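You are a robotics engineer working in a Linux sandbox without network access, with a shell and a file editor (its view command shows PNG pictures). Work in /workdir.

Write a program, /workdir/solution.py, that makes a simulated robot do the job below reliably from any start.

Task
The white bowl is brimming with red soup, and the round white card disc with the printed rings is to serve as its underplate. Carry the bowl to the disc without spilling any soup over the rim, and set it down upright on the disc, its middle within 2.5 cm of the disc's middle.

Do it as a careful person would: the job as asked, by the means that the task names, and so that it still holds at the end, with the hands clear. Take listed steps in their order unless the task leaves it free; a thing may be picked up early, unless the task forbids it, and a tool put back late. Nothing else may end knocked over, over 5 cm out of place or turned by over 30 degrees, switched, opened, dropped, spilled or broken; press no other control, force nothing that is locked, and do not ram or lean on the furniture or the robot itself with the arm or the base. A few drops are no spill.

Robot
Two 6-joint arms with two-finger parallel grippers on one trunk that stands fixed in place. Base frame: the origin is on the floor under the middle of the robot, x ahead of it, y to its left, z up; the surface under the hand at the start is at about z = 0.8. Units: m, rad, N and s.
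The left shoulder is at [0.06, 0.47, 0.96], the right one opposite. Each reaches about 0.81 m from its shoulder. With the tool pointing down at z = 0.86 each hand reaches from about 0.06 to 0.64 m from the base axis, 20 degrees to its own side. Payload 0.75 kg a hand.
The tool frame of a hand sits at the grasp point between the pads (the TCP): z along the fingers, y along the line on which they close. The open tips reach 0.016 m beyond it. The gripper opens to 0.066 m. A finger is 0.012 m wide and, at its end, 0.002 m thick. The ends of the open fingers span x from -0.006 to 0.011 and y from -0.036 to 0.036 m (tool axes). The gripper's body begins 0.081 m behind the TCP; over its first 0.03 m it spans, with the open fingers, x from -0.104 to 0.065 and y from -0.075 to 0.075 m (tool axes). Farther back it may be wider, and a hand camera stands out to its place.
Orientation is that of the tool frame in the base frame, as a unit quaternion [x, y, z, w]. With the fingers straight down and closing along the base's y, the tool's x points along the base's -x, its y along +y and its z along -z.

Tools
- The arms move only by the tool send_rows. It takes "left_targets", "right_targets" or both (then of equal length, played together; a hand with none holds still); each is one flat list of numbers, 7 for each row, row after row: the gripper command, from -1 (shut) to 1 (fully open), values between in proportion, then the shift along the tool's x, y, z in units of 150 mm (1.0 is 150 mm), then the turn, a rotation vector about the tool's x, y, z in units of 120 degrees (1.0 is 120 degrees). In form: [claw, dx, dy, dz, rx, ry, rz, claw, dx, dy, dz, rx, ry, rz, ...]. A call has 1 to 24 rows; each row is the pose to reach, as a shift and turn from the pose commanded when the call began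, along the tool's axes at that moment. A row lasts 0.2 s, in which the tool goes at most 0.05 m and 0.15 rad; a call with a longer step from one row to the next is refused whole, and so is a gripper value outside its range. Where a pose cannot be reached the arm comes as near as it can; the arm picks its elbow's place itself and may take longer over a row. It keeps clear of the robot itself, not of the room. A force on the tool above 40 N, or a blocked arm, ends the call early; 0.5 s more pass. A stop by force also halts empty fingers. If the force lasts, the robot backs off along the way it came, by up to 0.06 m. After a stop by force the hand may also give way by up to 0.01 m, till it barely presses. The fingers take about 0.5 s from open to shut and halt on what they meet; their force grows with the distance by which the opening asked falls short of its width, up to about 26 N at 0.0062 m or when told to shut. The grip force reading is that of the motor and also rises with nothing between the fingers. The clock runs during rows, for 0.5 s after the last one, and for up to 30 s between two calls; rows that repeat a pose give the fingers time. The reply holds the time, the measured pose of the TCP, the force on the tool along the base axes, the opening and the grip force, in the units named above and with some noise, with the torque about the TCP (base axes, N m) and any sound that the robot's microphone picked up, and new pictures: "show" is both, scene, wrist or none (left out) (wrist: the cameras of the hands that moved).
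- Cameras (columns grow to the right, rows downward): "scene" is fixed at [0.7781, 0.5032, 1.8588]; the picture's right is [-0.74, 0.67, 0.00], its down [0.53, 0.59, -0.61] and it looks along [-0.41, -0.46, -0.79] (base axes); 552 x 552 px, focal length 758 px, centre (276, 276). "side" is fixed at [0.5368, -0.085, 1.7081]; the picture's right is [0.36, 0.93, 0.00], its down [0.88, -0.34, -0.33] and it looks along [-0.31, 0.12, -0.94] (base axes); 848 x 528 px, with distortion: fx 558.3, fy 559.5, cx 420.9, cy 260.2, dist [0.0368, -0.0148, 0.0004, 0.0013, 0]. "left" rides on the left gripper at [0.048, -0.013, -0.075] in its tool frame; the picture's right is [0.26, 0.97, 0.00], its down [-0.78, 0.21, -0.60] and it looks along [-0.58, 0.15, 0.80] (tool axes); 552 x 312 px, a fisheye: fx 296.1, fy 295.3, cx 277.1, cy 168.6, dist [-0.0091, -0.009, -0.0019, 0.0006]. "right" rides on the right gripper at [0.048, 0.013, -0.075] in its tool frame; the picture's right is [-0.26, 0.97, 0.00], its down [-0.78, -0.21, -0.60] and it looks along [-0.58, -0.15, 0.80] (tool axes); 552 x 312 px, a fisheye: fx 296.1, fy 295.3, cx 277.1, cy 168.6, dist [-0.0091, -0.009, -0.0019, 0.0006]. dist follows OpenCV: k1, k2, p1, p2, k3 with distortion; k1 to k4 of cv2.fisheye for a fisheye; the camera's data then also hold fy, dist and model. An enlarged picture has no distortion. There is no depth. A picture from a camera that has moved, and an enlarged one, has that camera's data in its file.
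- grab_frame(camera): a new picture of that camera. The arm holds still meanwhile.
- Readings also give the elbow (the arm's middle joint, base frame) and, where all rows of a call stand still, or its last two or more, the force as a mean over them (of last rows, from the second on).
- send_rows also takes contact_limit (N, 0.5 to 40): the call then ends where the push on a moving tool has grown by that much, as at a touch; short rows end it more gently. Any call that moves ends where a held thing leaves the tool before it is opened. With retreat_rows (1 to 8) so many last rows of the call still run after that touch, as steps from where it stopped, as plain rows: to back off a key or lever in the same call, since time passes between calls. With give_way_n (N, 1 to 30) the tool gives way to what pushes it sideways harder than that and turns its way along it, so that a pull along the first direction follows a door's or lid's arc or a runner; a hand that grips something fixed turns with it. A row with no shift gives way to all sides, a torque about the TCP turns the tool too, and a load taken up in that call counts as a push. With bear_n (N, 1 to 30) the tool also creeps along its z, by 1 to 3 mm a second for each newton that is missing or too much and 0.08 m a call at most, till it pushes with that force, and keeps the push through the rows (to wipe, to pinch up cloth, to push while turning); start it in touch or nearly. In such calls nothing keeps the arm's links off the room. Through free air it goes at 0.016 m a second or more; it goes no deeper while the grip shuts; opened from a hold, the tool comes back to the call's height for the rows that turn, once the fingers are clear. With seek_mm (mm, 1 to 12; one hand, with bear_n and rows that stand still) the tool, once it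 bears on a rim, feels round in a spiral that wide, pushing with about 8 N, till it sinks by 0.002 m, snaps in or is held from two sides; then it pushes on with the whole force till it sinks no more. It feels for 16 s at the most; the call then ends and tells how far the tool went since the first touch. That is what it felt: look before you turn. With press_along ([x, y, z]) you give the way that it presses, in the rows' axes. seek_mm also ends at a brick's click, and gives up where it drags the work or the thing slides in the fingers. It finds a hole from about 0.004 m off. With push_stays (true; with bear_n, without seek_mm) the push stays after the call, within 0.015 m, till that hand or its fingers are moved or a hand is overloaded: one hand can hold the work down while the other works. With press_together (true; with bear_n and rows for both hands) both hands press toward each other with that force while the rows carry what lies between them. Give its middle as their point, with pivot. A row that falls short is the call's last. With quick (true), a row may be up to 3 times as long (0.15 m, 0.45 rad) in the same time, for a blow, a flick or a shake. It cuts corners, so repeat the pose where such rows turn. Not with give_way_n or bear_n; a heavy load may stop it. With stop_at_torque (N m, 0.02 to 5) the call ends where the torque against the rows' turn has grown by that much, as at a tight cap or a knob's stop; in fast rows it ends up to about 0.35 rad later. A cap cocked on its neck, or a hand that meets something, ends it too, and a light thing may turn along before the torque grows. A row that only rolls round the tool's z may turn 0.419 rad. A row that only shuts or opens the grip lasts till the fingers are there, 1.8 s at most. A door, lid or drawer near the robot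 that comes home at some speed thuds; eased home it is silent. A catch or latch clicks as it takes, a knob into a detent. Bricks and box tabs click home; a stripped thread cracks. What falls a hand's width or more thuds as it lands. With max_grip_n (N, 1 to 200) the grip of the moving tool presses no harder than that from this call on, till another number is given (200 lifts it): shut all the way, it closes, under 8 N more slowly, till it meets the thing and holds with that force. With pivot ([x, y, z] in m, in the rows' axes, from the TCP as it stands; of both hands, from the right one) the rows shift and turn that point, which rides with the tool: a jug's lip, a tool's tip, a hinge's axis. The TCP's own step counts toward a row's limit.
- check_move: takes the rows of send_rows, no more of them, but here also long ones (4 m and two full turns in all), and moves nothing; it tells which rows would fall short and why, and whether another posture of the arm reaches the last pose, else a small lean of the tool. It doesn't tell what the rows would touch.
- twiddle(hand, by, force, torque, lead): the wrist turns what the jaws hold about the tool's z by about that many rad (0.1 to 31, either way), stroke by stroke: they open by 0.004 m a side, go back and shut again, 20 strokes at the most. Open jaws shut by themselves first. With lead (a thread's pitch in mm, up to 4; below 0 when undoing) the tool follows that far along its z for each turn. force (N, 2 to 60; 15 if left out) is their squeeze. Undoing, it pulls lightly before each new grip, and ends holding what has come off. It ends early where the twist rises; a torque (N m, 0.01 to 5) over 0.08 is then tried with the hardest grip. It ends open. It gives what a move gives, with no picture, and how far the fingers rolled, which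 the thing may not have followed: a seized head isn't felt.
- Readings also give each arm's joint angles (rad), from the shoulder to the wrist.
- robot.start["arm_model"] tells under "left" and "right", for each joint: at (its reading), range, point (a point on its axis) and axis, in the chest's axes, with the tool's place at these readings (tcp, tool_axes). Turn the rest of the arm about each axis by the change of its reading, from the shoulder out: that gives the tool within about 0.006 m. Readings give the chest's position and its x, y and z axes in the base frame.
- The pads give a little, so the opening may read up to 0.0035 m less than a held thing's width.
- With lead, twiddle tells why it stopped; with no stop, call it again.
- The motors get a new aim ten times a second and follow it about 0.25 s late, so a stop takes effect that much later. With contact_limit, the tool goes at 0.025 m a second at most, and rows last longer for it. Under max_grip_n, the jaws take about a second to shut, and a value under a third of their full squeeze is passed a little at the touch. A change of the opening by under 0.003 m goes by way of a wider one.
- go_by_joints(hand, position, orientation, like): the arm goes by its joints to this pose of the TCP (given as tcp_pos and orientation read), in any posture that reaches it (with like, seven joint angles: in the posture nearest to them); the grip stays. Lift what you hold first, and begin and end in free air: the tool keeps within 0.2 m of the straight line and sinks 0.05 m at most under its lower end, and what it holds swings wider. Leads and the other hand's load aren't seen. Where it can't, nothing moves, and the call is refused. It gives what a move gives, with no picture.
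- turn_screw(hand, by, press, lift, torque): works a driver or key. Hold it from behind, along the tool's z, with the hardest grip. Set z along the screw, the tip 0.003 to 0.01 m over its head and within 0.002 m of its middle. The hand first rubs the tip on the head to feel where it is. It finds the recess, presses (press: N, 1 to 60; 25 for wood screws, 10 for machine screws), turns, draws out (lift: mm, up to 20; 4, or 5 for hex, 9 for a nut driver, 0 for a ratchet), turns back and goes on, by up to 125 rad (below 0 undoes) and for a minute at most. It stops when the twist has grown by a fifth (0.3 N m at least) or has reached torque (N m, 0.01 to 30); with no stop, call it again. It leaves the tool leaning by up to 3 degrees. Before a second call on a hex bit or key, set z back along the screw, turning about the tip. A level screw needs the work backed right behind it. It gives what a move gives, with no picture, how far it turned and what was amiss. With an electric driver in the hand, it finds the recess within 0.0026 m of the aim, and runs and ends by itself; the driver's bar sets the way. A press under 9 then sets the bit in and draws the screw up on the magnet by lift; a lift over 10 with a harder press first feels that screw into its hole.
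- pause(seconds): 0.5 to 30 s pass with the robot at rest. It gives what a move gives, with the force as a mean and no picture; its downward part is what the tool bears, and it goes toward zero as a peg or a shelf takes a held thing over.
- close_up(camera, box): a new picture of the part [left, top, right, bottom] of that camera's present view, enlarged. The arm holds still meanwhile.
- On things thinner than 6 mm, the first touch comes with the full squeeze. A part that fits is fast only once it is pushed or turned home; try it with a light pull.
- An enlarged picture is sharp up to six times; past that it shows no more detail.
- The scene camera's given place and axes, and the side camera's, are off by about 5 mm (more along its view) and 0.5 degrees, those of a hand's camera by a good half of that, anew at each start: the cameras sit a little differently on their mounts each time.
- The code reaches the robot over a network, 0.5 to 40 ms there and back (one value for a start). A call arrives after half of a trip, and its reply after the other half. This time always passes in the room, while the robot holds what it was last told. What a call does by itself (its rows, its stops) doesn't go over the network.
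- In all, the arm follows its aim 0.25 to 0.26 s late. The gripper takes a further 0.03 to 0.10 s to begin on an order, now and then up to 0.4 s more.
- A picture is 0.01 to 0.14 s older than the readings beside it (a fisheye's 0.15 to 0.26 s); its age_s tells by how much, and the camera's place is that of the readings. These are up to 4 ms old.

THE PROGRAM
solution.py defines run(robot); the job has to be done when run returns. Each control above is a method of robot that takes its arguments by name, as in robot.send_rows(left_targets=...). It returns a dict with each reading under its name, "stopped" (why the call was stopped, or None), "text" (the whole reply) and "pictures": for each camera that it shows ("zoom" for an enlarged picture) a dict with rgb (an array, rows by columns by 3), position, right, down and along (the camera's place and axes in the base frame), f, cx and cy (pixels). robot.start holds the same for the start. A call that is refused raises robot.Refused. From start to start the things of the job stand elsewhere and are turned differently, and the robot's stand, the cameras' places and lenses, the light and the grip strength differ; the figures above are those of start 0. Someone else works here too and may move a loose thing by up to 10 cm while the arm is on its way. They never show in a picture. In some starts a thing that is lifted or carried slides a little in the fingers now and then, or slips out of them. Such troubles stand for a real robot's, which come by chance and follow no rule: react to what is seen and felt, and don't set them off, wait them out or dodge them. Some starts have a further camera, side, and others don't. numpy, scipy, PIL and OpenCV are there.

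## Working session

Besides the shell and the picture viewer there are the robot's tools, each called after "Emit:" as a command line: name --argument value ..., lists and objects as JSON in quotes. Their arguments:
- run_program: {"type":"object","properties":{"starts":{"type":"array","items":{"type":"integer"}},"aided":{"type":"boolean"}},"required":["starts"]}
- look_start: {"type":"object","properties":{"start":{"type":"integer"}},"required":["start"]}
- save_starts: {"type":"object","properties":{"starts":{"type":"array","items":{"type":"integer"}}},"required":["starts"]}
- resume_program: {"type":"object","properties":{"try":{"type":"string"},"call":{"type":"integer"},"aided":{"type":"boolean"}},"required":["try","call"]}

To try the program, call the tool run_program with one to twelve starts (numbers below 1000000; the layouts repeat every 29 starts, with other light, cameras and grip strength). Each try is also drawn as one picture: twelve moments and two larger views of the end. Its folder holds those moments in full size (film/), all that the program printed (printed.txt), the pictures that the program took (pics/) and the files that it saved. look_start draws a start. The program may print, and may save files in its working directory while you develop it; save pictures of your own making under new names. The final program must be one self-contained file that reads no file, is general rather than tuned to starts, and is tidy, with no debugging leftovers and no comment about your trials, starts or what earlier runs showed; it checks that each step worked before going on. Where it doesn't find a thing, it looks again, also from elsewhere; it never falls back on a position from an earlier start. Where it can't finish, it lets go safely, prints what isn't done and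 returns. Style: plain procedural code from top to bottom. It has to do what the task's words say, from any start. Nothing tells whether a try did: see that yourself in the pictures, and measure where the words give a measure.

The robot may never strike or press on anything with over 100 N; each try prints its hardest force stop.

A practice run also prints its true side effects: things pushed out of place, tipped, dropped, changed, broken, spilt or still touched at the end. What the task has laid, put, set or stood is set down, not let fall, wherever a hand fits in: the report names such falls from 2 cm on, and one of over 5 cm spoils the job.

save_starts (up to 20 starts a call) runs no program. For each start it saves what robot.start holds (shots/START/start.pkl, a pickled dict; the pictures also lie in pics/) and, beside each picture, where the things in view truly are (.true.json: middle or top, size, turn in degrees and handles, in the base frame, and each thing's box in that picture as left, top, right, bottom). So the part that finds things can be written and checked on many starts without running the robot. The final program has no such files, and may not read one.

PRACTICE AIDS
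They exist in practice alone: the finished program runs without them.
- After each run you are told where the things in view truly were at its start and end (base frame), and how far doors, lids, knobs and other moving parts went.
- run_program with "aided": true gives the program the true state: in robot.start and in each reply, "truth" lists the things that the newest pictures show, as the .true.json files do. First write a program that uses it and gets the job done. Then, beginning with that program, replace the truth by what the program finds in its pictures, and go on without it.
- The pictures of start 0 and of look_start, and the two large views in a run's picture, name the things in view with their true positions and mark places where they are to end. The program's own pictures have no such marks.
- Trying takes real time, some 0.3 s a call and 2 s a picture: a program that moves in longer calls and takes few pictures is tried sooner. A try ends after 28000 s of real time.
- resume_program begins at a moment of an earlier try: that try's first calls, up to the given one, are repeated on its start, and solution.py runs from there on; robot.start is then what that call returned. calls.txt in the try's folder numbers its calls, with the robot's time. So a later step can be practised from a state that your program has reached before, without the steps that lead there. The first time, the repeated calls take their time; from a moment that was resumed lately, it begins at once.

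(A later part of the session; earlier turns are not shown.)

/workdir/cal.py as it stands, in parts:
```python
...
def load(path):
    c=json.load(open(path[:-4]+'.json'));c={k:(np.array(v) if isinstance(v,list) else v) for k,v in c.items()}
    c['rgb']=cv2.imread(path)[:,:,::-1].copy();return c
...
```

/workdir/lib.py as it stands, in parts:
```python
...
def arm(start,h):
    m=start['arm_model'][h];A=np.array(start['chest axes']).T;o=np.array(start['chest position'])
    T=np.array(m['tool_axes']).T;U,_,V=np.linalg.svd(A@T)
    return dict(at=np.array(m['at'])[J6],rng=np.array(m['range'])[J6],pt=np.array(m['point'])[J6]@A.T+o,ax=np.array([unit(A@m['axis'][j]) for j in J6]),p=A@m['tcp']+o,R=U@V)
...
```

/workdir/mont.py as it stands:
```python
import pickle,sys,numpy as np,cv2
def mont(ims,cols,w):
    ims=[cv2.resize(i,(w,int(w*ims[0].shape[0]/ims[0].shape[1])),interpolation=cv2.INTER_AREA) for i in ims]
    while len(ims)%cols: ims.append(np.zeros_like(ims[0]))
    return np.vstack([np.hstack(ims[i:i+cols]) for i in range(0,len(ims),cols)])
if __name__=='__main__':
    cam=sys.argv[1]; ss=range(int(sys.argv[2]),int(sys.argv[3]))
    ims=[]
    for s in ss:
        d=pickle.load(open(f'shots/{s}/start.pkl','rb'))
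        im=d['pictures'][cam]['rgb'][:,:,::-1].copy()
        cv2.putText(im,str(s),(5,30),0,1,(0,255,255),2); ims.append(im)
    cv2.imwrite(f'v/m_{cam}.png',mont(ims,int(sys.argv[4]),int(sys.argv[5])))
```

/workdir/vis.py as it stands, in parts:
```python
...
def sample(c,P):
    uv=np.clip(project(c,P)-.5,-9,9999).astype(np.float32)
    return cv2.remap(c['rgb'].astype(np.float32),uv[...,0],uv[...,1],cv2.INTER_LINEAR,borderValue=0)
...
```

View /workdir/v/pm.png

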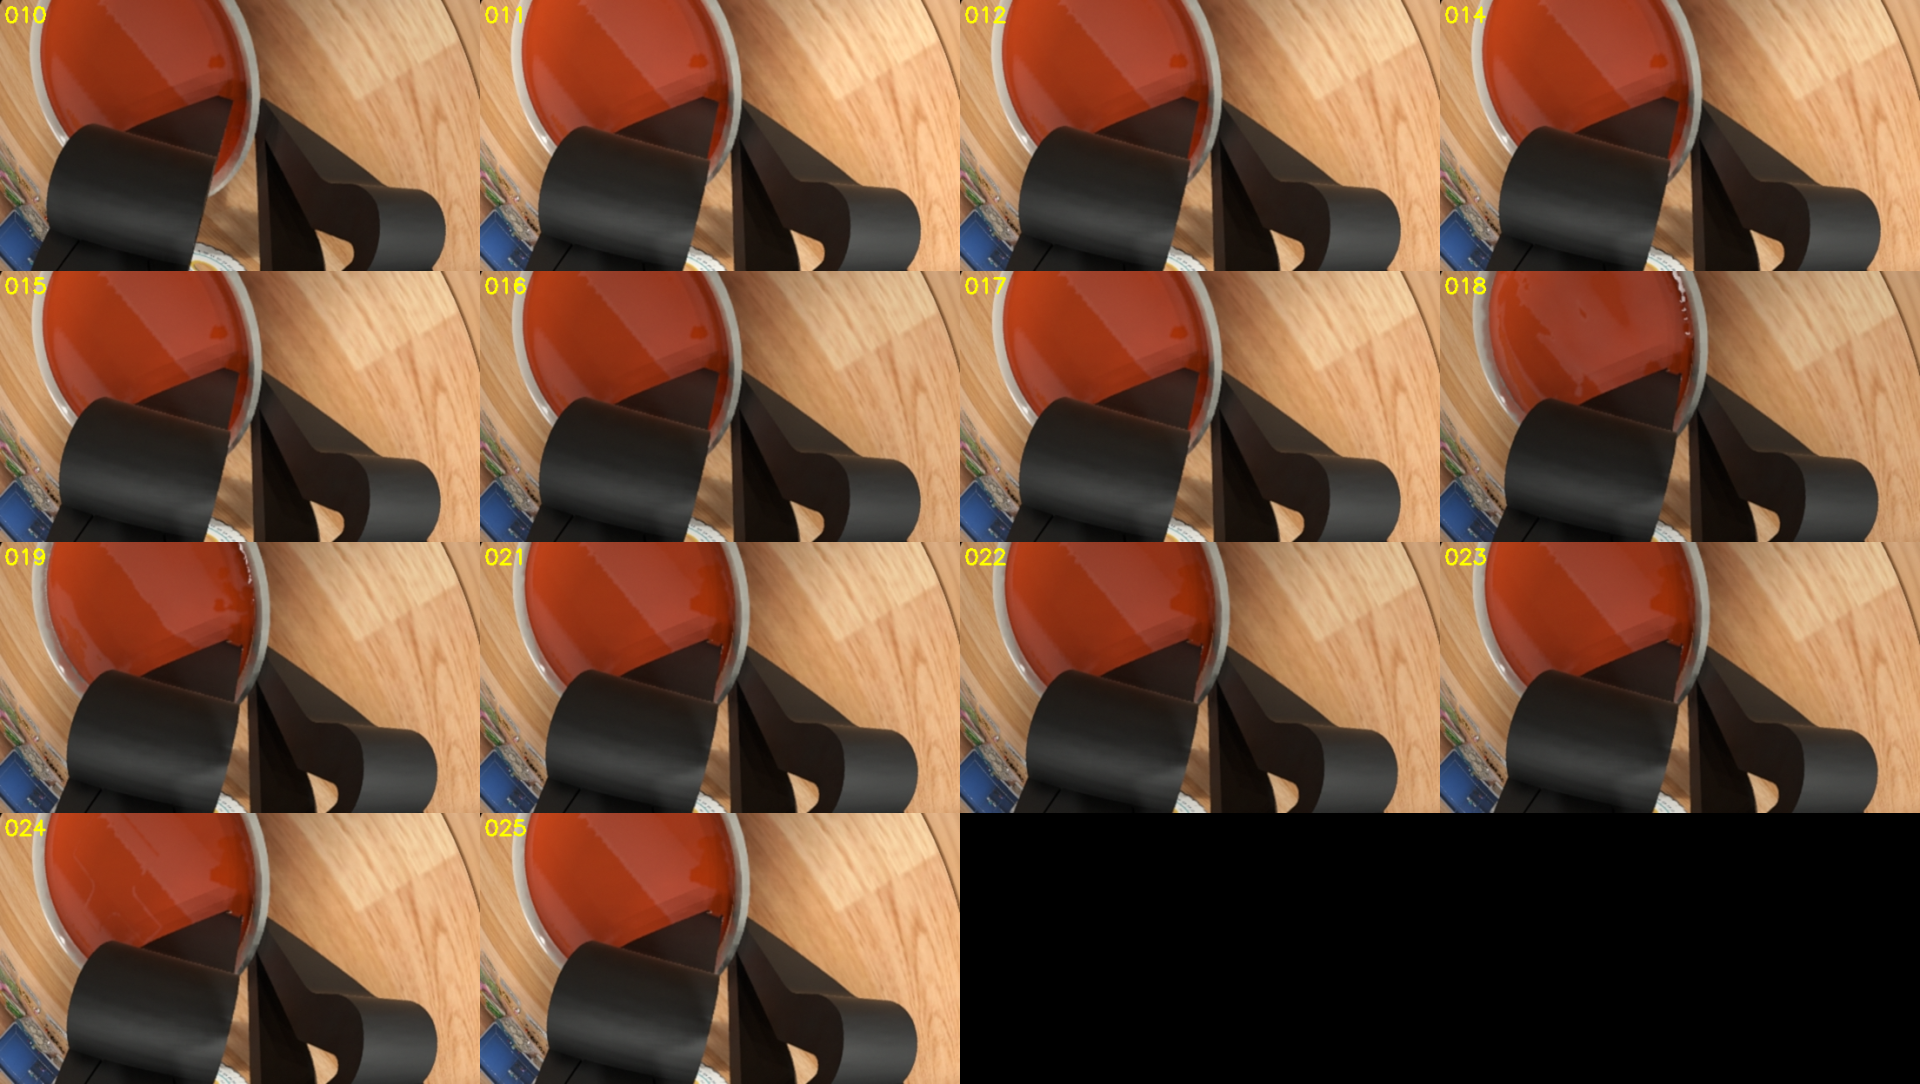

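```bash
cd /workdir && python3 - <<'E'
import cv2,numpy as np
fs=['runs/012_start6/pics/017_left.png','runs/012_start6/pics/018_left.png','runs/012_start6/pics/019_left.png','runs/012_start6/pics/021_left.png','runs/012_start6/pics/025_left.png','runs/011_start6/pics/010_left.png','runs/011_start6/pics/014_left.png']
ims=[cv2.resize(cv2.imread(f)[0:190,25:125],None,fx=2.7,fy=2.7,interpolation=cv2.INTER_CUBIC) for f in fs]
cv2.imwrite('v/a.png',np.hstack(ims))
E
```

```text
(no output)
```

View /workdir/v/a.png

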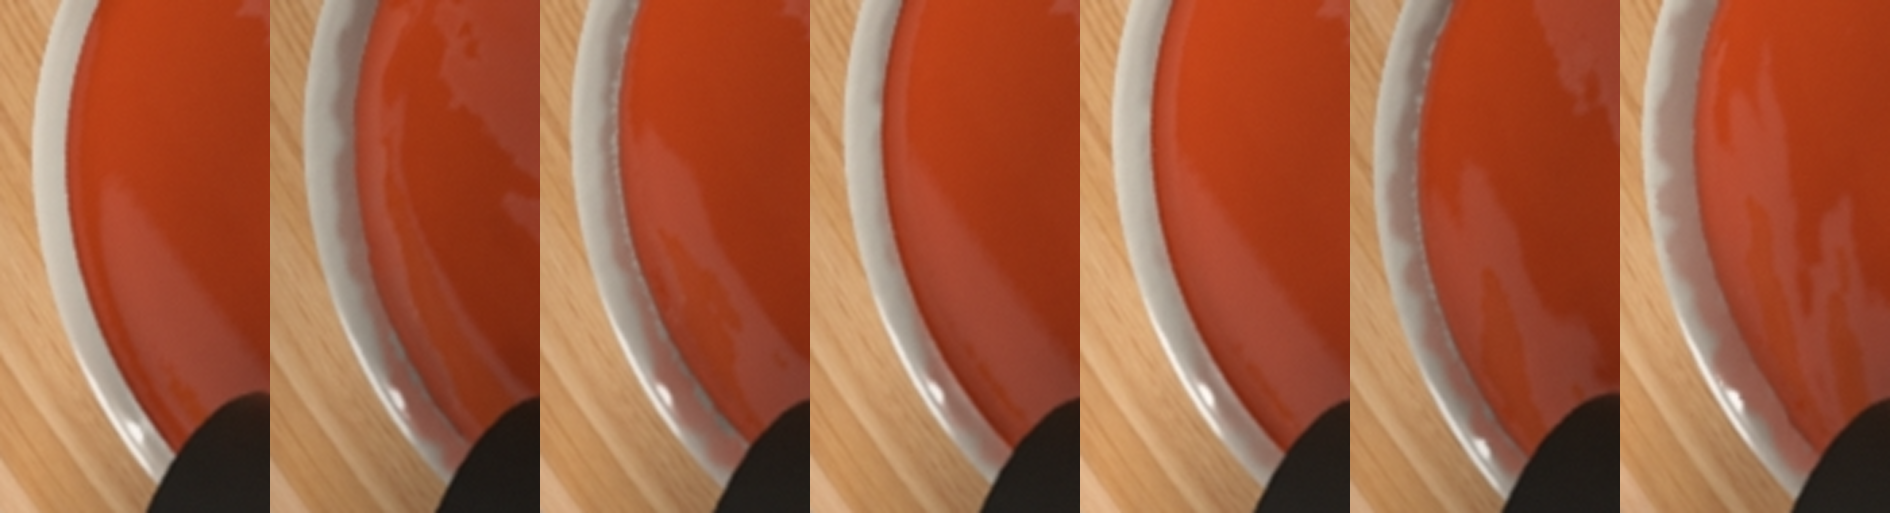

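```bash
cd /workdir && cat > t6.py <<'E'
exec(open('lib.py').read())
import sys
for d in sys.argv[1:]:
    L=pickle.load(open(d+'/log.pkl','rb'));print(d);q0=None
    for tag,r,B,H in L:
        if q0 is not None: print('%-6s'%tag,'dq',np.degrees(H['q']-q0).round(2),'lag',np.degrees(H['qc']-H['q']).round(2),'F',r[H['name']+'_contact_force'])
        q0=H['q']
    print(np.degrees(q0).round())
E
python3 t6.py runs/009_start7 runs/009_start5
```

```text
runs/009_start7
above  dq [ 1.52  6.7  -2.55 -3.86 -6.19  2.32] lag [ 0.    0.42 -0.25  0.34 -0.41 -0.25] F [-8.0, 14.8, 1.8]
down   dq [-0.34  5.66 -1.7   0.96 -3.96 -0.99] lag [-0.21  0.01  0.44  0.24 -1.17 -0.22] F [-12.5, 19.1, 2.1]
shut   dq [-0.07  0.13 -0.14  0.02 -0.56 -0.13] lag [-0.14 -0.12  0.58  0.22 -0.61 -0.1 ] F [-4.6, 6.6, 2.4]
lift   dq [-0.33  0.79 -2.08  1.12  3.04 -0.8 ] lag [-0.14 -0.18 -0.57  0.28 -0.07 -0.16] F [-14.3, 22.7, -3.7]
lift   dq [-0.23  0.76 -3.68  0.67  3.91 -0.46] lag [-0.13 -0.51  0.04  0.71 -0.64 -0.31] F [-15.0, 25.3, -4.6]
lift   dq [ 0.38 -0.08  1.91 -0.49 -2.27  0.71] lag [ 0.17 -3.52  1.2   0.19 -1.01 -0.06] F [15.3, -24.5, -8.1]
lift   dq [ 0.15 -1.82  1.03 -0.24  0.71  0.23] lag [ 0.01 -3.13  0.64  0.2  -0.57 -0.18] F [16.2, -25.4, -9.2]
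lift   dq [-0.22 -0.14 -1.01  0.01  1.3  -0.19] lag [-0.15 -3.17 -0.22  0.19 -0.84 -0.03] F [-1.4, 1.6, -14.5]
carry  dq [ -4.62 -10.68  18.52  -0.13  -9.24   0.12] lag [-0.05 -2.72  0.51  0.12 -0.89  0.17] F [15.2, -20.1, -7.4]
carry  dq [-5.11 -7.37 13.77 -0.11 -6.15  0.45] lag [-0.13 -2.34  0.07  0.01 -0.43  0.03] F [14.6, -16.6, -8.2]
carry  dq [-5.86 -5.6   9.56 -0.36 -3.62  0.48] lag [-0.3  -2.5   0.56 -0.04 -0.6  -0.02] F [13.1, -14.1, -8.3]
lower  dq [-0.2   0.08  1.35  0.25 -1.67  0.14] lag [-0.34  0.19  0.17  0.21 -0.46 -0.21] F [0.2, -1.1, 1.2]
lower  dq [-0.22  0.89 -0.05  0.31 -0.6  -0.05] lag [-0.16  0.23 -0.61 -0.13 -0.29 -0.12] F [-12.8, 12.0, -2.8]
lower  dq [-0.32  0.98 -1.43  1.34  2.63 -1.29] lag [-0.19  0.04 -0.64  0.21  0.03 -0.49] F [-13.2, 11.8, -3.0]
lower  dq [ 0.37  0.07 -0.01 -0.31 -0.51  0.22] lag [ 0.03 -0.03  0.19 -0.06 -0.7   0.05] F [1.3, 0.2, 2.1]
lower  dq [ 0.07  0.    0.55 -0.95 -1.25  0.79] lag [ 0.09 -0.02  0.43 -0.44 -0.84  0.41] F [4.7, -2.4, 2.4]
lower  dq [-0.29  0.03  0.15  0.7  -0.13 -1.03] lag [-0.11  0.24  0.32 -0.19  0.05  0.37] F [-1.2, -0.2, 2.2]
lower  dq [ 0.33  0.17  0.27 -0.81 -1.05  1.28] lag [ 0.14  0.48  0.77 -0.51 -0.92  0.34] F [2.6, -2.1, 6.9]
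open   dq [ 0.13  0.01  0.29 -0.51 -0.55  0.46] lag [ 0.01  0.47  0.48 -0.   -0.36 -0.12] F [2.1, -1.5, 4.1]
[ 43.  24. 103.  -2.  35.  92.]
runs/009_start5
above  dq [ 0.74  6.97 -4.83  0.43 -2.97 -0.16] lag [ 0.2   0.48  0.1   0.17 -0.97 -0.16] F [-10.5, 14.9, 0.6]
down   dq [ 0.59  6.41 -3.42  0.65 -3.49 -0.21] lag [ 0.22  0.54 -0.17  0.1  -0.56 -0.03] F [-11.7, 14.0, 2.4]
shut   dq [ 0.2   0.1  -0.11 -0.06 -0.23  0.39] lag [ 0.02  0.43 -0.06  0.16 -0.33 -0.42] F [-10.4, 12.8, 2.2]
lift   dq [-0.25  0.25 -0.9   0.57  1.29 -0.23] lag [-0.14 -0.1  -0.06  0.27 -0.67 -0.46] F [-10.2, 10.5, -0.7]
lift   dq [-0.12  0.26 -1.64  0.7   1.93 -0.32] lag [-0.21 -0.08 -0.38  0.24 -0.38 -0.33] F [-14.0, 16.4, -2.8]
lift   dq [-0.05 -0.08  0.73 -0.41 -0.62  0.42] lag [-0.15 -2.77  0.3  -0.05 -0.56 -0.36] F [16.7, -22.2, -7.3]
lift   dq [ 0.36 -1.18  1.08 -1.14 -0.85  0.45] lag [ 0.25 -3.12  0.41 -0.13 -0.75 -0.22] F [18.3, -22.0, -8.3]
lift   dq [-0.15 -0.61 -1.47  0.51  2.91  0.3 ] lag [-0.12 -2.81 -0.76 -0.01 -0.14 -0.18] F [0.7, -2.0, -13.0]
carry  dq [-3.57 -7.01 13.23  0.73 -8.23 -2.28] lag [-0.17 -2.8   0.15 -0.14 -0.26 -0.18] F [15.0, -17.5, -9.1]
carry  dq [-4.39 -5.08  8.64  1.52 -2.45 -1.74] lag [-0.18 -2.45 -0.12 -0.19 -0.23  0.08] F [15.2, -15.0, -8.5]
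carry  dq [-4.8  -4.07  6.88  0.95 -2.3  -1.07] lag [-0.   -2.45  0.27 -0.66 -0.72  0.29] F [14.9, -13.7, -9.6]
lower  dq [-0.6   0.05  3.24  5.44 -4.84 -4.98] lag [-0.09 -0.16 -0.07  0.05 -0.6  -0.56] F [1.9, -1.8, 0.2]
lower  dq [-0.26  0.48 -1.31  1.29  1.65 -0.81] lag [-0.19  0.12 -0.57  0.11 -0.09 -0.51] F [-14.3, 9.6, -2.7]
lower  dq [-0.31  0.24  0.92  1.32 -1.05 -1.63] lag [-0.18  0.19  0.08 -0.1  -0.44  0.01] F [1.6, -2.8, 3.5]
lower  dq [ 0.22  0.24  0.65 -0.54 -1.42  0.01] lag [ 0.26  0.01  0.41 -0.4  -0.92 -0.09] F [-0.2, 1.0, 0.7]
lower  dq [ 0.12  0.03  0.79  0.73 -1.19 -0.46] lag [ 0.14 -0.04  0.24  0.11 -0.7  -0.55] F [3.6, -1.6, 0.4]
lower  dq [-0.   -0.01  0.32  0.34 -0.54 -0.36] lag [ 0.11  0.31 -0.04 -0.28 -0.47 -0.23] F [2.6, -1.4, 3.5]
lower  dq [-0.16  0.12 -0.34  0.18  0.8  -0.17] lag [-0.07  0.62 -0.59 -0.7  -0.2   0.53] F [-11.2, 7.4, 2.3]
open   dq [ 0.    0.    0.03 -0.01 -0.02  0.06] lag [-0.07  0.61 -0.62 -0.69 -0.18  0.47] F [2.1, -3.0, 0.4]
[ 39.  27.  97.  24.  30. 103.]
```

```bash
cd /workdir && cat > t7.py <<'E'
exec(open('lib.py').read())
import json,glob
T={}
for s in range(40):
    D={}
    for f in glob.glob(f'shots/{s}/pics/*.true.json'):
        j=json.load(open(f))
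        for t in (j if isinstance(j,list) else j.get('things',j.get('truth'))):
            if t['name'] in('bead bowl','braiding disc'): D[t['name']]=t
    st=pickle.load(open(f'shots/{s}/start.pkl','rb'))
    sh=[arm(st,h)['pt'][1] for h in('left','right')]
    b,d=[np.array(D[k].get('centre',D[k].get('middle'))) if k in D else np.full(3,np.nan) for k in('bead bowl','braiding disc')]
    T[s]=(b,d)
    print(s,b[:2],d[:2],'bowl L/R',*['%.3f'%np.linalg.norm((b-x)[:2]) for x in sh],'disc L/R',*['%.3f'%np.linalg.norm((d-x)[:2]) for x in sh],'L %.2f'%np.linalg.norm(b-d),sh[0] if s<3 else '')
pickle.dump(T,open('truth.pkl','wb'))
E
python3 t7.py
```

```text
0 [ 0.27  -0.028] [0.518 0.04 ] bowl L/R 0.540 0.489 disc L/R 0.628 0.686 L 0.26 [0.0602 0.4699 0.96  ]
1 [ 0.402 -0.252] [0.446 0.139] bowl L/R 0.799 0.406 disc L/R 0.508 0.721 L 0.39 [0.0603 0.4699 0.9602]
2 [0.386 0.08 ] [0.507 0.208] bowl L/R 0.508 0.639 disc L/R 0.518 0.812 L 0.18 [0.0602 0.4701 0.9599]
3 [ 0.259 -0.057] [0.515 0.055] bowl L/R 0.563 0.458 disc L/R 0.616 0.695 L 0.28 
4 [ 0.466 -0.122] [0.531 0.119] bowl L/R 0.718 0.535 disc L/R 0.587 0.754 L 0.25 
5 [ 0.457 -0.06 ] [0.499 0.096] bowl L/R 0.662 0.571 disc L/R 0.576 0.716 L 0.16 
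6 [0.37  0.014] [0.5  0.17] bowl L/R 0.551 0.575 disc L/R 0.533 0.777 L 0.20 
7 [ 0.407 -0.082] [0.453 0.121] bowl L/R 0.652 0.521 disc L/R 0.526 0.710 L 0.21 
8 [ 0.449 -0.158] [0.504 0.073] bowl L/R 0.739 0.499 disc L/R 0.596 0.701 L 0.24 
9 [0.344 0.009] [0.545 0.172] bowl L/R 0.541 0.557 disc L/R 0.569 0.805 L 0.26 
10 [ 0.424 -0.229] [ 0.555 -0.004] bowl L/R 0.788 0.437 disc L/R 0.685 0.680 L 0.26 
11 [ 0.369 -0.291] [0.465 0.094] bowl L/R 0.821 0.357 disc L/R 0.553 0.694 L 0.40 
12 [0.38  0.018] [0.59  0.157] bowl L/R 0.554 0.583 disc L/R 0.616 0.821 L 0.25 
13 [ 0.326 -0.038] [0.48  0.032] bowl L/R 0.573 0.508 disc L/R 0.607 0.655 L 0.17 
14 [ 0.455 -0.067] [0.571 0.071] bowl L/R 0.666 0.564 disc L/R 0.648 0.744 L 0.18 
15 [ 0.366 -0.117] [0.507 0.1  ] bowl L/R 0.662 0.467 disc L/R 0.580 0.724 L 0.26 
16 [ 0.487 -0.023] [0.542 0.008] bowl L/R 0.652 0.618 disc L/R 0.668 0.679 L 0.07 
17 [ 0.518 -0.089] [0.629 0.045] bowl L/R 0.722 0.596 disc L/R 0.710 0.768 L 0.18 
18 [0.362 0.019] [0.557 0.131] bowl L/R 0.543 0.575 disc L/R 0.601 0.780 L 0.23 
19 [ 0.322 -0.203] [0.502 0.033] bowl L/R 0.722 0.374 disc L/R 0.622 0.669 L 0.30 
20 [ 0.354 -0.295] [0.491 0.047] bowl L/R 0.819 0.342 disc L/R 0.604 0.673 L 0.37 
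21 [ 0.454 -0.054] [0.648 0.108] bowl L/R 0.656 0.573 disc L/R 0.690 0.824 L 0.25 
22 [ 0.486 -0.106] [0.549 0.052] bowl L/R 0.716 0.560 disc L/R 0.643 0.715 L 0.17 
23 [ 0.519 -0.19 ] [0.552 0.047] bowl L/R 0.804 0.538 disc L/R 0.649 0.714 L 0.24 
24 [0.435 0.026] [0.546 0.17 ] bowl L/R 0.581 0.622 disc L/R 0.571 0.804 L 0.18 
25 [ 0.362 -0.146] [0.477 0.107] bowl L/R 0.686 0.443 disc L/R 0.553 0.712 L 0.28 
26 [ 0.297 -0.178] [0.446 0.168] bowl L/R 0.690 0.376 disc L/R 0.490 0.745 L 0.38 
27 [ 0.334 -0.144] [0.483 0.045] bowl L/R 0.672 0.426 disc L/R 0.600 0.666 L 0.24 
28 [ 0.45  -0.068] [0.502 0.102] bowl L/R 0.664 0.560 disc L/R 0.575 0.723 L 0.18 
29 [ 0.27  -0.028] [0.518 0.04 ] bowl L/R 0.541 0.490 disc L/R 0.628 0.686 L 0.26 
30 [ 0.402 -0.252] [0.446 0.139] bowl L/R 0.799 0.406 disc L/R 0.508 0.721 L 0.39 
31 [0.386 0.08 ] [0.507 0.208] bowl L/R 0.508 0.640 disc L/R 0.518 0.812 L 0.18 
32 [ 0.259 -0.057] [0.515 0.055] bowl L/R 0.563 0.458 disc L/R 0.616 0.695 L 0.28 
33 [ 0.466 -0.122] [0.531 0.119] bowl L/R 0.718 0.535 disc L/R 0.587 0.754 L 0.25 
34 [ 0.457 -0.06 ] [0.499 0.096] bowl L/R 0.662 0.571 disc L/R 0.577 0.716 L 0.16 
35 [0.37  0.014] [0.5  0.17] bowl L/R 0.551 0.575 disc L/R 0.532 0.777 L 0.20 
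36 [ 0.407 -0.082] [0.453 0.121] bowl L/R 0.652 0.521 disc L/R 0.526 0.710 L 0.21 
37 [ 0.449 -0.158] [0.504 0.073] bowl L/R 0.739 0.499 disc L/R 0.596 0.702 L 0.24 
38 [0.344 0.009] [0.545 0.172] bowl L/R 0.541 0.557 disc L/R 0.569 0.805 L 0.26 
39 [ 0.424 -0.229] [ 0.555 -0.004] bowl L/R 0.788 0.437 disc L/R 0.685 0.680 L 0.26 
```

```bash
cd /workdir && python3 t6.py runs/009_start4 | cut -c1-170; cat runs/009_start4/printed.txt | head -30 | cut -c1-300; cat runs/009_start4/calls.txt | tr '\n' ';'
```

```text
runs/009_start4
above  dq [-0.7   7.79 -6.53 -0.11 -2.9  -1.4 ] lag [-0.09  0.57 -0.09 -0.37 -0.77  0.3 ] F [-11.9, 17.0, 2.2]
down   dq [-0.42  8.28 -8.38 -0.04  0.15  0.13] lag [-0.15  0.55 -0.24  0.36 -0.07 -0.15] F [-15.1, 21.5, 1.6]
shut   dq [-0.12  0.2  -0.45  0.26  0.15 -0.39] lag [-0.03  0.35  0.21  0.1  -0.22  0.24] F [-3.4, 5.9, 3.5]
lift   dq [ 0.39  0.68 -1.91 -0.94  2.22  0.4 ] lag [ 0.23  0.02 -0.35 -0.27 -0.22  0.22] F [-15.5, 25.2, -2.5]
lift   dq [-0.02 -0.01 -0.45  0.22  0.61  0.07] lag [-0.31 -2.69 -0.2   0.44 -0.74  0.04] F [-2.7, 3.5, -10.7]
lift   dq [-0.14 -0.27  0.7   0.32 -0.18  0.13] lag [-0.35 -3.11  0.22  0.8  -0.41 -0.49] F [17.2, -28.3, -9.2]
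lift   dq [-0.27 -0.18 -0.72  1.04  0.85 -1.19] lag [-0.06 -3.65 -0.33 -0.14 -0.35  0.41] F [2.7, -4.7, -14.5]
lift   dq [-0.02 -0.13 -3.15  1.07  4.15 -1.45] lag [-0.04 -1.01 -1.39  0.22  0.59  0.08] F [-9.4, 14.9, -8.2]
carry  dq [-0.56  0.03  0.66 -0.11  0.26  0.  ] lag [0. 0. 0. 0. 0. 0.] F [-15.4, 23.3, -4.7]
carry  dq [-3.67 -8.69 19.01 -1.9  -9.27  2.87] lag [-0.28 -1.63 -0.1  -0.16  0.49  0.16] F [17.0, -22.1, -7.1]
carry  dq [-4.29 -7.93 12.04 -2.13 -3.39  1.99] lag [-0.17 -2.27  0.41 -1.28 -0.37  1.23] F [16.8, -19.3, -8.3]
carry  dq [-4.74 -6.53 11.23 -4.8  -6.38  4.95] lag [-0.18 -2.12  0.34 -1.17 -0.26  1.17] F [15.9, -16.1, -7.9]
[ 43.  30.  90. -22.  31.  64.]
{'flare': 16, 'lean': 30, 'depth': 0.022, 'lift': 0.02}
STOPPED stopped in row 6 (left hand): the force on the tool passed its limit at 40 N (the readings are from after the stop); the commanded pose is now the measured one clock: 28.4
left_tcp_pos: [0.4668, -0.0614, 0.8658]
left_orientation: [0.066, 0.961, -0.142, 0.23]
left_contact_force: [-15.4, 23.3, -4.7]
left_ft_torque: [-0.09, -0.28, -0.09]
left_opening: 0.0053
left_finger_force: 31.6
left_joint angles: [0.97, 0.929, 0.0, 0.831, -0.232, 0.876, 0.937]
left_elbow: [0.2168, 0.2432, 1.0893]
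right_tcp_pos: [0.3277, -0.4232, 1.081]
right_orientation: [0.0, 1.0, 0.002, -0.004]
right_contact_force: [-0.9, 0.5, -1.7]
right_ft_torque: [0.09, -0.18, 0.04]
right_opening: 0.066
right_finger_force: 0.0
right_joint angles: [0.169, -0.281, 0.0, 1.799, 0.005, 1.634, 0.168]
right_elbow: [0.0335, -0.4739, 1.2654]
left joints allow a turn about the tool's z of: [4.014, -2.094]
chest position: [0.0001, -0.0001, 0.9599]
chest axes: [[1.0, 0.0, -0.0001], [0.0, 1.0, 0.0], [0.0001, 0.0, 1.0]]
stops so far: 1, the hardest at 40 N
stopped in row 6 (left hand): the force on the tool passed its limit at 40 N (the readings are from after the stop); the commanded pose is now the measured one
Traceback (most recent call last):
  File "solution.py", line 233, in run
    k=np.ceil(L/.07);t=c+v/k;t[2]=goal[2];step(t,'carry')
1 3.4 s send_rows;2 6.1 s send_rows;3 8.1 s send_rows;4 10.4 s send_rows;5 13.2 s send_rows;6 15.6 s send_rows;7 16.7 s send_rows;8 18.7 s send_rows;9 20.7 s send_rows;10 22.8 s send_rows;11 24.8 s send_rows;12 26.8 s send_rows;13 28.4 s send_rows;14 31.8 s send_rows;15 35.2 s send_rows;16 38.6 s send_rows;17 41.9 s send_rows;
```

```bash
cd /workdir && cat > t8.py <<'E'
exec(open('lib.py').read());exec(open('vis.py').read())
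from mont import mont
T=pickle.load(open('truth.pkl','rb'))
st=pickle.load(open('shots/0/start.pkl','rb'))
for h in('left','right'):
    a=arm(st,h);print(np.degrees(a['rng']).round().T,np.degrees(a['at']).round(),a['ax'].round(2).tolist())
print({k:(v if k!='rgb' else v.shape) for k,v in st['pictures']['side'].items()})
ims=[];ims2=[]
g=np.arange(-.09,.09,.0012)
for s in range(40):
    st=pickle.load(open(f'shots/{s}/start.pkl','rb'));b,d=T[s];c=st['pictures']['scene']
    for L,x,z in((ims,b,.851),(ims2,d,.802)):
        P=np.stack(np.broadcast_arrays(x[0]-g[:,None],x[1]-g[None,:],z),-1)
        im=sample(c,P).astype(np.uint8)[:,:,::-1].copy();cv2.putText(im,str(s),(2,14),0,.5,(0,255,255),1);L.append(im)
cv2.imwrite('v/a.png',mont(ims+ims2,10,150))
E
python3 t8.py
```

```text
[[-175. -104.    2. -175. -105. -175.]
 [ 175.   70.  178.  175.  126.  175.]] [60. 10. 73.  0. 99. 60.] [[0.0, 0.0, -1.0], [0.86, 0.5, 0.0], [0.86, 0.5, 0.0], [-0.5, 0.86, -0.14], [0.86, 0.5, -0.0], [0.01, -0.01, 1.0]]
[[-175. -104.    2. -175. -105. -175.]
 [ 175.   70.  178.  175.  126.  175.]] [52. 16. 80.  0. 85. 51.] [[0.0, 0.0, 1.0], [-0.78, 0.62, 0.0], [-0.78, 0.62, 0.0], [0.62, 0.78, -0.1], [-0.78, 0.62, 0.0], [-0.01, -0.01, -1.0]]
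{'position': array([ 0.5368, -0.085 ,  1.7081]), 'right': array([0.3605, 0.9328, 0.    ]), 'down': array([ 0.8813, -0.3406, -0.3276]), 'along': array([-0.3056,  0.1181, -0.9448]), 'f': 558.3, 'cx': 420.9, 'cy': 260.2, 'fy': 559.5, 'dist': array([ 0.0368, -0.0148,  0.0004,  0.0013,  0.    ]), 'model': 'radial', 'age_s': 0.05, 'rgb': (528, 848, 3)}
```

View /workdir/v/a.png

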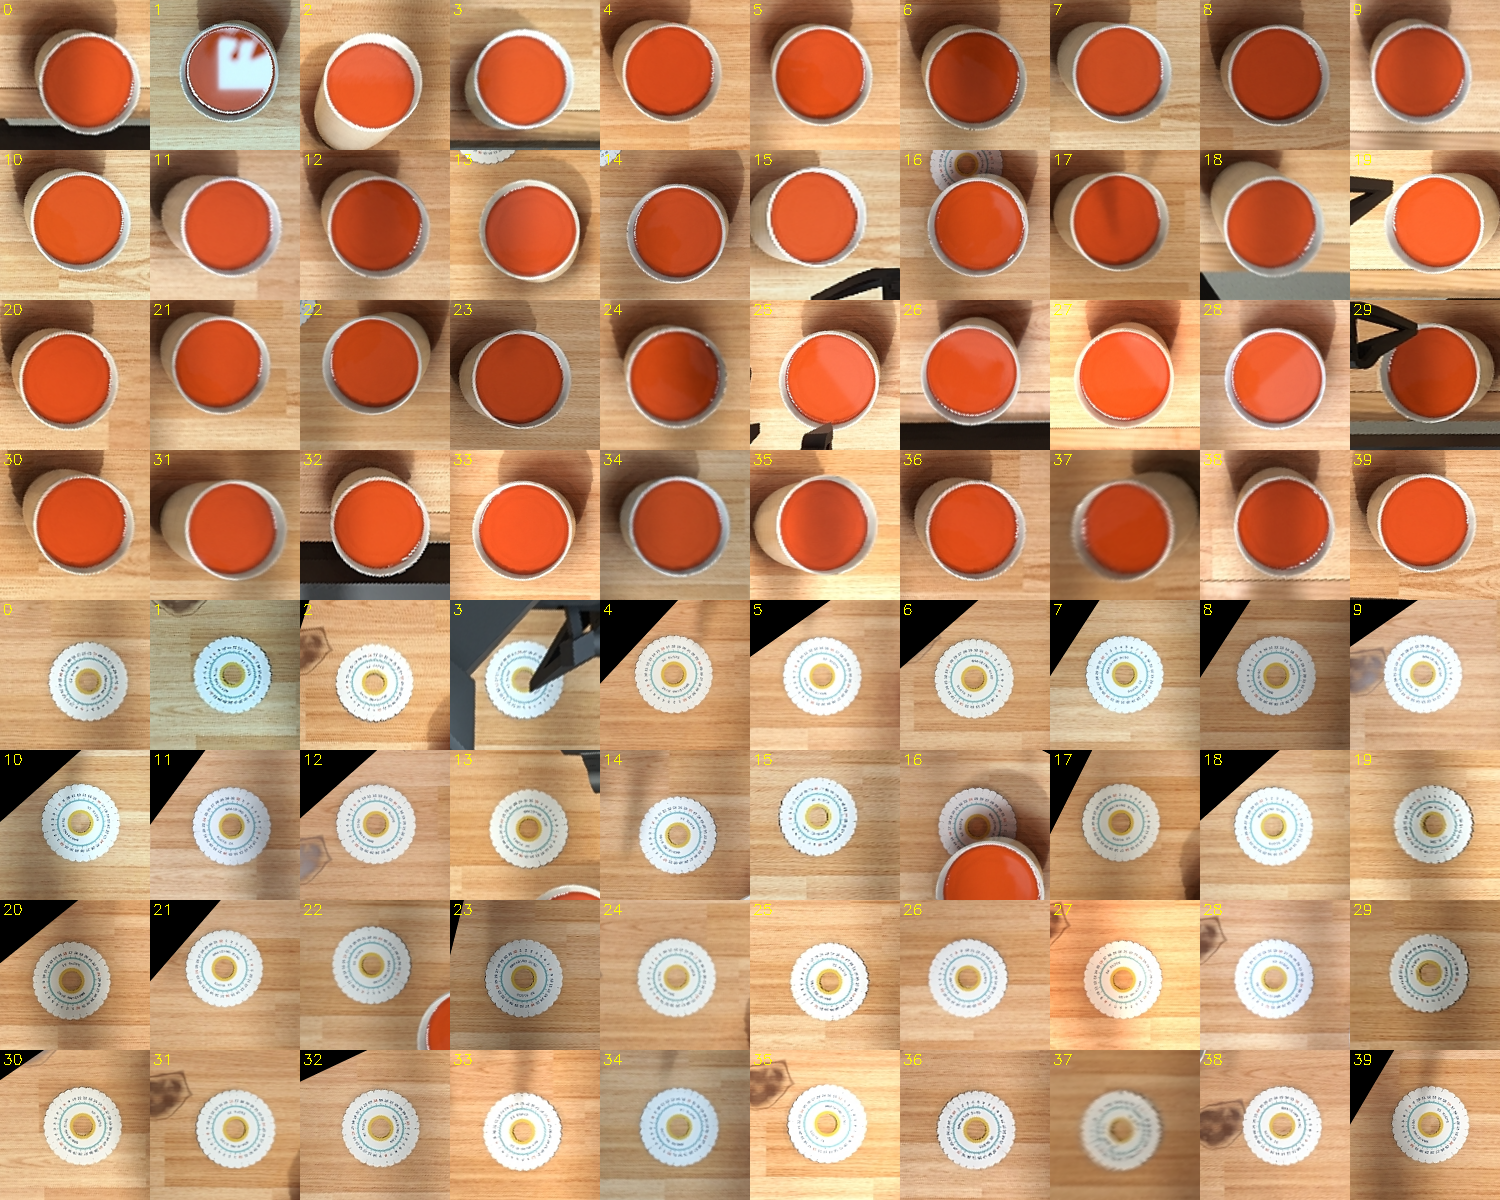

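```bash
cd /workdir && cat > det.py <<'E'
GRID=.002
GRID_X=np.arange(.12,.86,GRID); GRID_Y=np.arange(-.56,.56,GRID)
def top_view(c,z):
    P=np.stack(np.broadcast_arrays(GRID_X[:,None],GRID_Y[None,:],z),-1)
    im=sample(c,P);seen=(im.max(2)>0)&((P-c['position'])@c['along']>.02)
    im=np.log(im+4);bright=im.mean(2)
    warm=seen&(im[...,0]>im[...,2]+.1)
    if warm.sum()<500: return None
    wood=np.median(im[warm],0);d=im-wood
    seen&=d.max(2)>-.85
    red=np.clip((d[...,0]-d[...,1]-.15)/.25,0,1)
    pale=np.clip((d[...,2]-d[...,0]-.08)/.25,0,1)*np.clip((d[...,1]+.8)/.3,0,1)
    return red,pale,seen
def ring_mean(v,seen,r0,r1):
    g=np.arange(-40,41)*GRID;r=np.hypot(g[:,None],g)
    k=(np.clip((r1-r)/GRID+.5,0,1)*np.clip((r-r0)/GRID+.5,0,1)).astype(np.float32);k/=k.sum()
    f=lambda a:cv2.filter2D(a.astype(np.float32),-1,k,borderType=cv2.BORDER_CONSTANT)
    return f(v*seen),f(seen)
def peak(score):
    i,j=np.unravel_index(score.argmax(),score.shape)
    return float(score[i,j]),np.array([GRID_X[i],GRID_Y[j]])
def bowl_scores(c,z=.851):
    v=top_view(c,z)
    if v is None: return np.zeros((1,1))
    red,pale,seen=v
    def m(a,r0,r1): s,w=ring_mean(a,seen,r0,r1);return s/np.maximum(w,.6)
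    inside=m(np.maximum(red,.6*pale),-1,.05);edge=m(red,.042,.051)-m(red,.059,.068)
    return inside*(m(pale,.054,.061)-m(pale,.068,.078)*.7+edge)/2*(.7+.3*np.minimum(m(red,-1,.056)*10,1))
def disc_scores(c,z=.802):
    v=top_view(c,z)
    if v is None: return np.zeros((1,1))
    red,pale,seen=v;seen=seen&(red<.5)
    def m(a,r0,r1): s,w=ring_mean(a,seen,r0,r1);return s/np.maximum(w,.6)
    return np.maximum(m(pale,.017,.027)-m(pale,-1,.015),0)*np.maximum(m(pale,.028,.045)-m(pale,.048,.060),0)*m(1-pale,-1,.015)
E
cat > t9.py <<'E'
exec(open('lib.py').read());exec(open('vis.py').read());exec(open('det.py').read())
import time
T=pickle.load(open('truth.pkl','rb'));t0=time.time()
for s in range(40):
    st=pickle.load(open(f'shots/{s}/start.pkl','rb'));b,d=T[s];o='%2d'%s
    for f,x in((bowl_scores,b),(disc_scores,d)):
        for cam in('scene','side','left','right'):
            S=f(st['pictures'][cam])
            if S.size==1: o+=' |    -     ';continue
            near=np.hypot(GRID_X[:,None]-x[0],GRID_Y-x[1])<.04
            a,p=peak(S*near);fa,fp=peak(S*~near)
            o+=' | %.2f %2d %.2f'%(a,min(99,np.linalg.norm(p-x[:2])*1e3),fa)
        o+=' |'
    print(o)
print(time.time()-t0)
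E
python3 t9.py
```

```text
 0 | 0.82 18 0.18 | 0.14  3 0.09 | 0.86 16 0.15 | 0.00 36 0.10 | | 0.93 17 0.08 | 0.96  2 0.07 | 0.91 22 0.12 | 0.00 38 0.10 |
 1 | 0.44  7 0.14 | 0.77  2 0.17 | 0.09 31 0.12 | 0.93 14 0.13 | | 0.89  8 0.13 | 0.78  2 0.08 | 0.76 15 0.09 | 0.60 17 0.11 |
 2 | 0.84 12 0.16 | 0.35  4 0.13 | 0.87  8 0.11 | 0.72  5 0.14 | | 0.86  9 0.20 | 0.72  2 0.13 | 0.41  8 0.25 | 0.02 10 0.05 |
 3 | 0.89  5 0.11 | 0.14  4 0.10 | 0.00 34 0.13 | 0.00 12 0.10 | | 0.73  5 0.08 | 0.94  4 0.08 | 0.00 30 0.06 | 0.00 39 0.13 |
 4 | 0.83  7 0.14 | 0.70  8 0.13 | 0.14  8 0.11 | 0.90 18 0.14 | | 0.93  3 0.06 | 0.98  7 0.10 | 0.83  5 0.08 | 0.00 36 0.06 |
 5 | 0.83  6 0.16 | 0.32  2 0.14 | 0.12 14 0.11 | 0.75 20 0.14 | | 0.96  4 0.06 | 0.98  1 0.13 | 0.87  9 0.09 | 0.00 39 0.08 |
 6 | 0.84  3 0.12 | 0.53  4 0.23 | 0.14 26 0.13 | 0.85 16 0.15 | | 0.94  4 0.08 | 0.91  5 0.07 | 0.60 18 0.12 | 0.00 99 0.12 |
 7 | 0.84  6 0.14 | 0.82  2 0.11 | 0.69  6 0.14 | 0.56 30 0.29 | | 0.89  1 0.05 | 0.93  1 0.06 | 0.76 15 0.09 | 0.10 31 0.23 |
 8 | 0.87  2 0.11 | 0.84  7 0.16 | 0.09 10 0.15 | 0.70 27 0.24 | | 0.94  0 0.14 | 0.91  6 0.10 | 0.92 12 0.11 | 0.11  6 0.13 |
 9 | 0.82  7 0.12 | 0.87  5 0.21 | 0.72 20 0.18 | 0.90  9 0.11 | | 0.88  4 0.18 | 0.89  3 0.09 | 0.85 21 0.14 | 0.00 37 0.10 |
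10 | 0.84  7 0.13 | 0.88 12 0.10 | 0.60 11 0.15 | 0.60 31 0.31 | | 0.93  6 0.08 | 0.94 13 0.12 | 0.78 12 0.13 | 0.02 18 0.28 |
11 | 0.87  5 0.13 | 0.39  5 0.19 | 0.83  5 0.16 | 0.89  5 0.11 | | 0.90  8 0.04 | 0.88  3 0.09 | 0.87 14 0.11 | 0.71 29 0.07 |
12 | 0.85  2 0.12 | 0.84  2 0.15 | 0.89  8 0.13 | 0.63  4 0.13 | | 0.92  2 0.11 | 0.94  1 0.13 | 0.77 13 0.08 | 0.00 38 0.08 |
13 | 0.90  8 0.09 | 0.54  1 0.11 | 0.00 24 0.10 | 0.11  6 0.11 | | 0.96  5 0.09 | 0.94  0 0.09 | 0.86  7 0.11 | 0.46  8 0.08 |
14 | 0.83  9 0.10 | 0.76  5 0.20 | 0.20 23 0.13 | 0.89  5 0.13 | | 0.96 11 0.08 | 0.92  5 0.06 | 0.69 12 0.10 | 0.00 39 0.08 |
15 | 0.86 16 0.14 | 0.87  2 0.20 | 0.77  7 0.10 | 0.92  6 0.11 | | 0.91 13 0.19 | 0.85  3 0.14 | 0.54  6 0.13 | 0.49 11 0.06 |
16 | 0.86  3 0.17 | 0.82  4 0.20 | 0.01 14 0.13 | 0.60 36 0.54 | | 0.32  2 0.03 | 0.05  5 0.09 | 0.07 19 0.07 | 0.01 39 0.06 |
17 | 0.85  9 0.11 | 0.60 13 0.14 | 0.00 24 0.11 | 0.78 13 0.10 | | 0.96  5 0.05 | 0.93 13 0.13 | 0.92 15 0.10 | 0.04 34 0.07 |
18 | 0.79  5 0.15 | 0.16  4 0.12 | 0.77 17 0.12 | 0.72  1 0.13 | | 0.87  3 0.06 | 0.95  1 0.12 | 0.70 23 0.09 | 0.00 28 0.06 |
19 | 0.81 13 0.13 | 0.85  3 0.12 | 0.10 22 0.12 | 0.00 38 0.16 | | 0.88  9 0.05 | 0.90  4 0.11 | 0.93 24 0.08 | 0.84  6 0.06 |
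20 | 0.84 10 0.13 | 0.31  3 0.15 | 0.23 33 0.16 | 0.81 15 0.13 | | 0.95  8 0.05 | 0.98  3 0.11 | 0.96 17 0.09 | 0.35 39 0.37 |
21 | 0.81 16 0.14 | 0.71  7 0.21 | 0.06 23 0.10 | 0.55  2 0.13 | | 0.92  8 0.20 | 0.93 10 0.07 | 0.63 39 0.56 | 0.00 39 0.05 |
22 | 0.84 14 0.15 | 0.81  2 0.13 | 0.17 16 0.16 | 0.93  7 0.12 | | 0.91 13 0.03 | 0.96  3 0.10 | 0.00  6 0.09 | 0.00 37 0.09 |
23 | 0.86  7 0.11 | 0.85  5 0.13 | 0.00 12 0.14 | 0.75 31 0.38 | | 0.93  4 0.17 | 0.93  3 0.05 | 0.90  7 0.06 | 0.05 13 0.08 |
24 | 0.84  2 0.17 | 0.64  6 0.13 | 0.34  7 0.14 | 0.75 18 0.14 | | 0.92  2 0.07 | 0.94  5 0.07 | 0.91  7 0.12 | 0.00 39 0.09 |
25 | 0.73  8 0.13 | 0.85  5 0.16 | 0.85  8 0.11 | 0.88 10 0.12 | | 0.94  8 0.06 | 0.36  5 0.09 | 0.84 11 0.11 | 0.65 19 0.08 |
26 | 0.78  6 0.16 | 0.54  2 0.15 | 0.00 37 0.13 | 0.86 14 0.11 | | 0.83  8 0.03 | 0.86  2 0.12 | 0.76 25 0.08 | 0.58 24 0.07 |
27 | 0.64  3 0.15 | 0.35  4 0.13 | 0.65 24 0.24 | 0.82  6 0.11 | | 0.90  5 0.07 | 0.91  7 0.09 | 0.70 19 0.06 | 0.00 31 0.05 |
28 | 0.83  3 0.12 | 0.86  4 0.17 | 0.50 26 0.28 | 0.75  9 0.12 | | 0.97  4 0.10 | 0.85  1 0.12 | 0.81 30 0.16 | 0.00 30 0.08 |
29 | 0.80  8 0.13 | 0.23  3 0.13 | 0.02 34 0.09 | 0.00 36 0.12 | | 0.91  4 0.09 | 0.94  1 0.11 | 0.90 16 0.12 | 0.00 38 0.09 |
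30 | 0.84  8 0.14 | 0.59  2 0.16 | 0.42 32 0.25 | 0.85  8 0.11 | | 0.79  8 0.11 | 0.86  0 0.07 | 0.80 15 0.05 | 0.69 20 0.09 |
31 | 0.89 11 0.08 | 0.27  6 0.16 | 0.84 13 0.15 | 0.72  4 0.16 | | 0.90 12 0.04 | 0.95  6 0.06 | 0.01  6 0.08 | 0.01 15 0.06 |
32 | 0.80  5 0.15 | 0.86  7 0.18 | 0.01 29 0.12 | 0.00 37 0.10 | | 0.93  7 0.07 | 0.89  7 0.10 | 0.84  9 0.10 | 0.00 38 0.11 |
33 | 0.81  6 0.11 | 0.80  5 0.14 | 0.18  1 0.13 | 0.87 18 0.23 | | 0.92  7 0.05 | 0.91  5 0.10 | 0.88  9 0.13 | 0.00 21 0.13 |
34 | 0.88  4 0.10 | 0.79  4 0.12 | 0.05  8 0.11 | 0.81 28 0.39 | | 0.91  4 0.04 | 0.98  6 0.08 | 0.88  6 0.07 | 0.00 32 0.09 |
35 | 0.85  0 0.08 | 0.23  9 0.13 | 0.54 20 0.14 | 0.75 17 0.13 | | 0.87  2 0.14 | 0.94  8 0.10 | 0.86 21 0.08 | 0.00 14 0.12 |
36 | 0.84  5 0.13 | 0.72  6 0.10 | 0.54  4 0.14 | 0.68 17 0.14 | | 0.92  5 0.07 | 0.89  9 0.08 | 0.85 17 0.08 | 0.65 14 0.17 |
37 | 0.85  4 0.11 | 0.56  0 0.15 | 0.12 11 0.10 | 0.00 32 0.03 | | 0.51  7 0.05 | 0.95  0 0.17 | 0.90 16 0.12 | -0.00 99 0.05 |
38 | 0.80  8 0.13 | 0.49  5 0.21 | 0.72 20 0.16 | 0.93  6 0.11 | | 0.91  8 0.06 | 0.90  8 0.13 | 0.82 21 0.08 | 0.01 29 0.11 |
39 | 0.84  4 0.11 | 0.61  4 0.16 | 0.53 11 0.14 | 0.35 38 0.38 | | 0.90  6 0.10 | 0.91  5 0.05 | 0.76 14 0.10 | 0.01 38 0.25 |
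35.1540412902832
```

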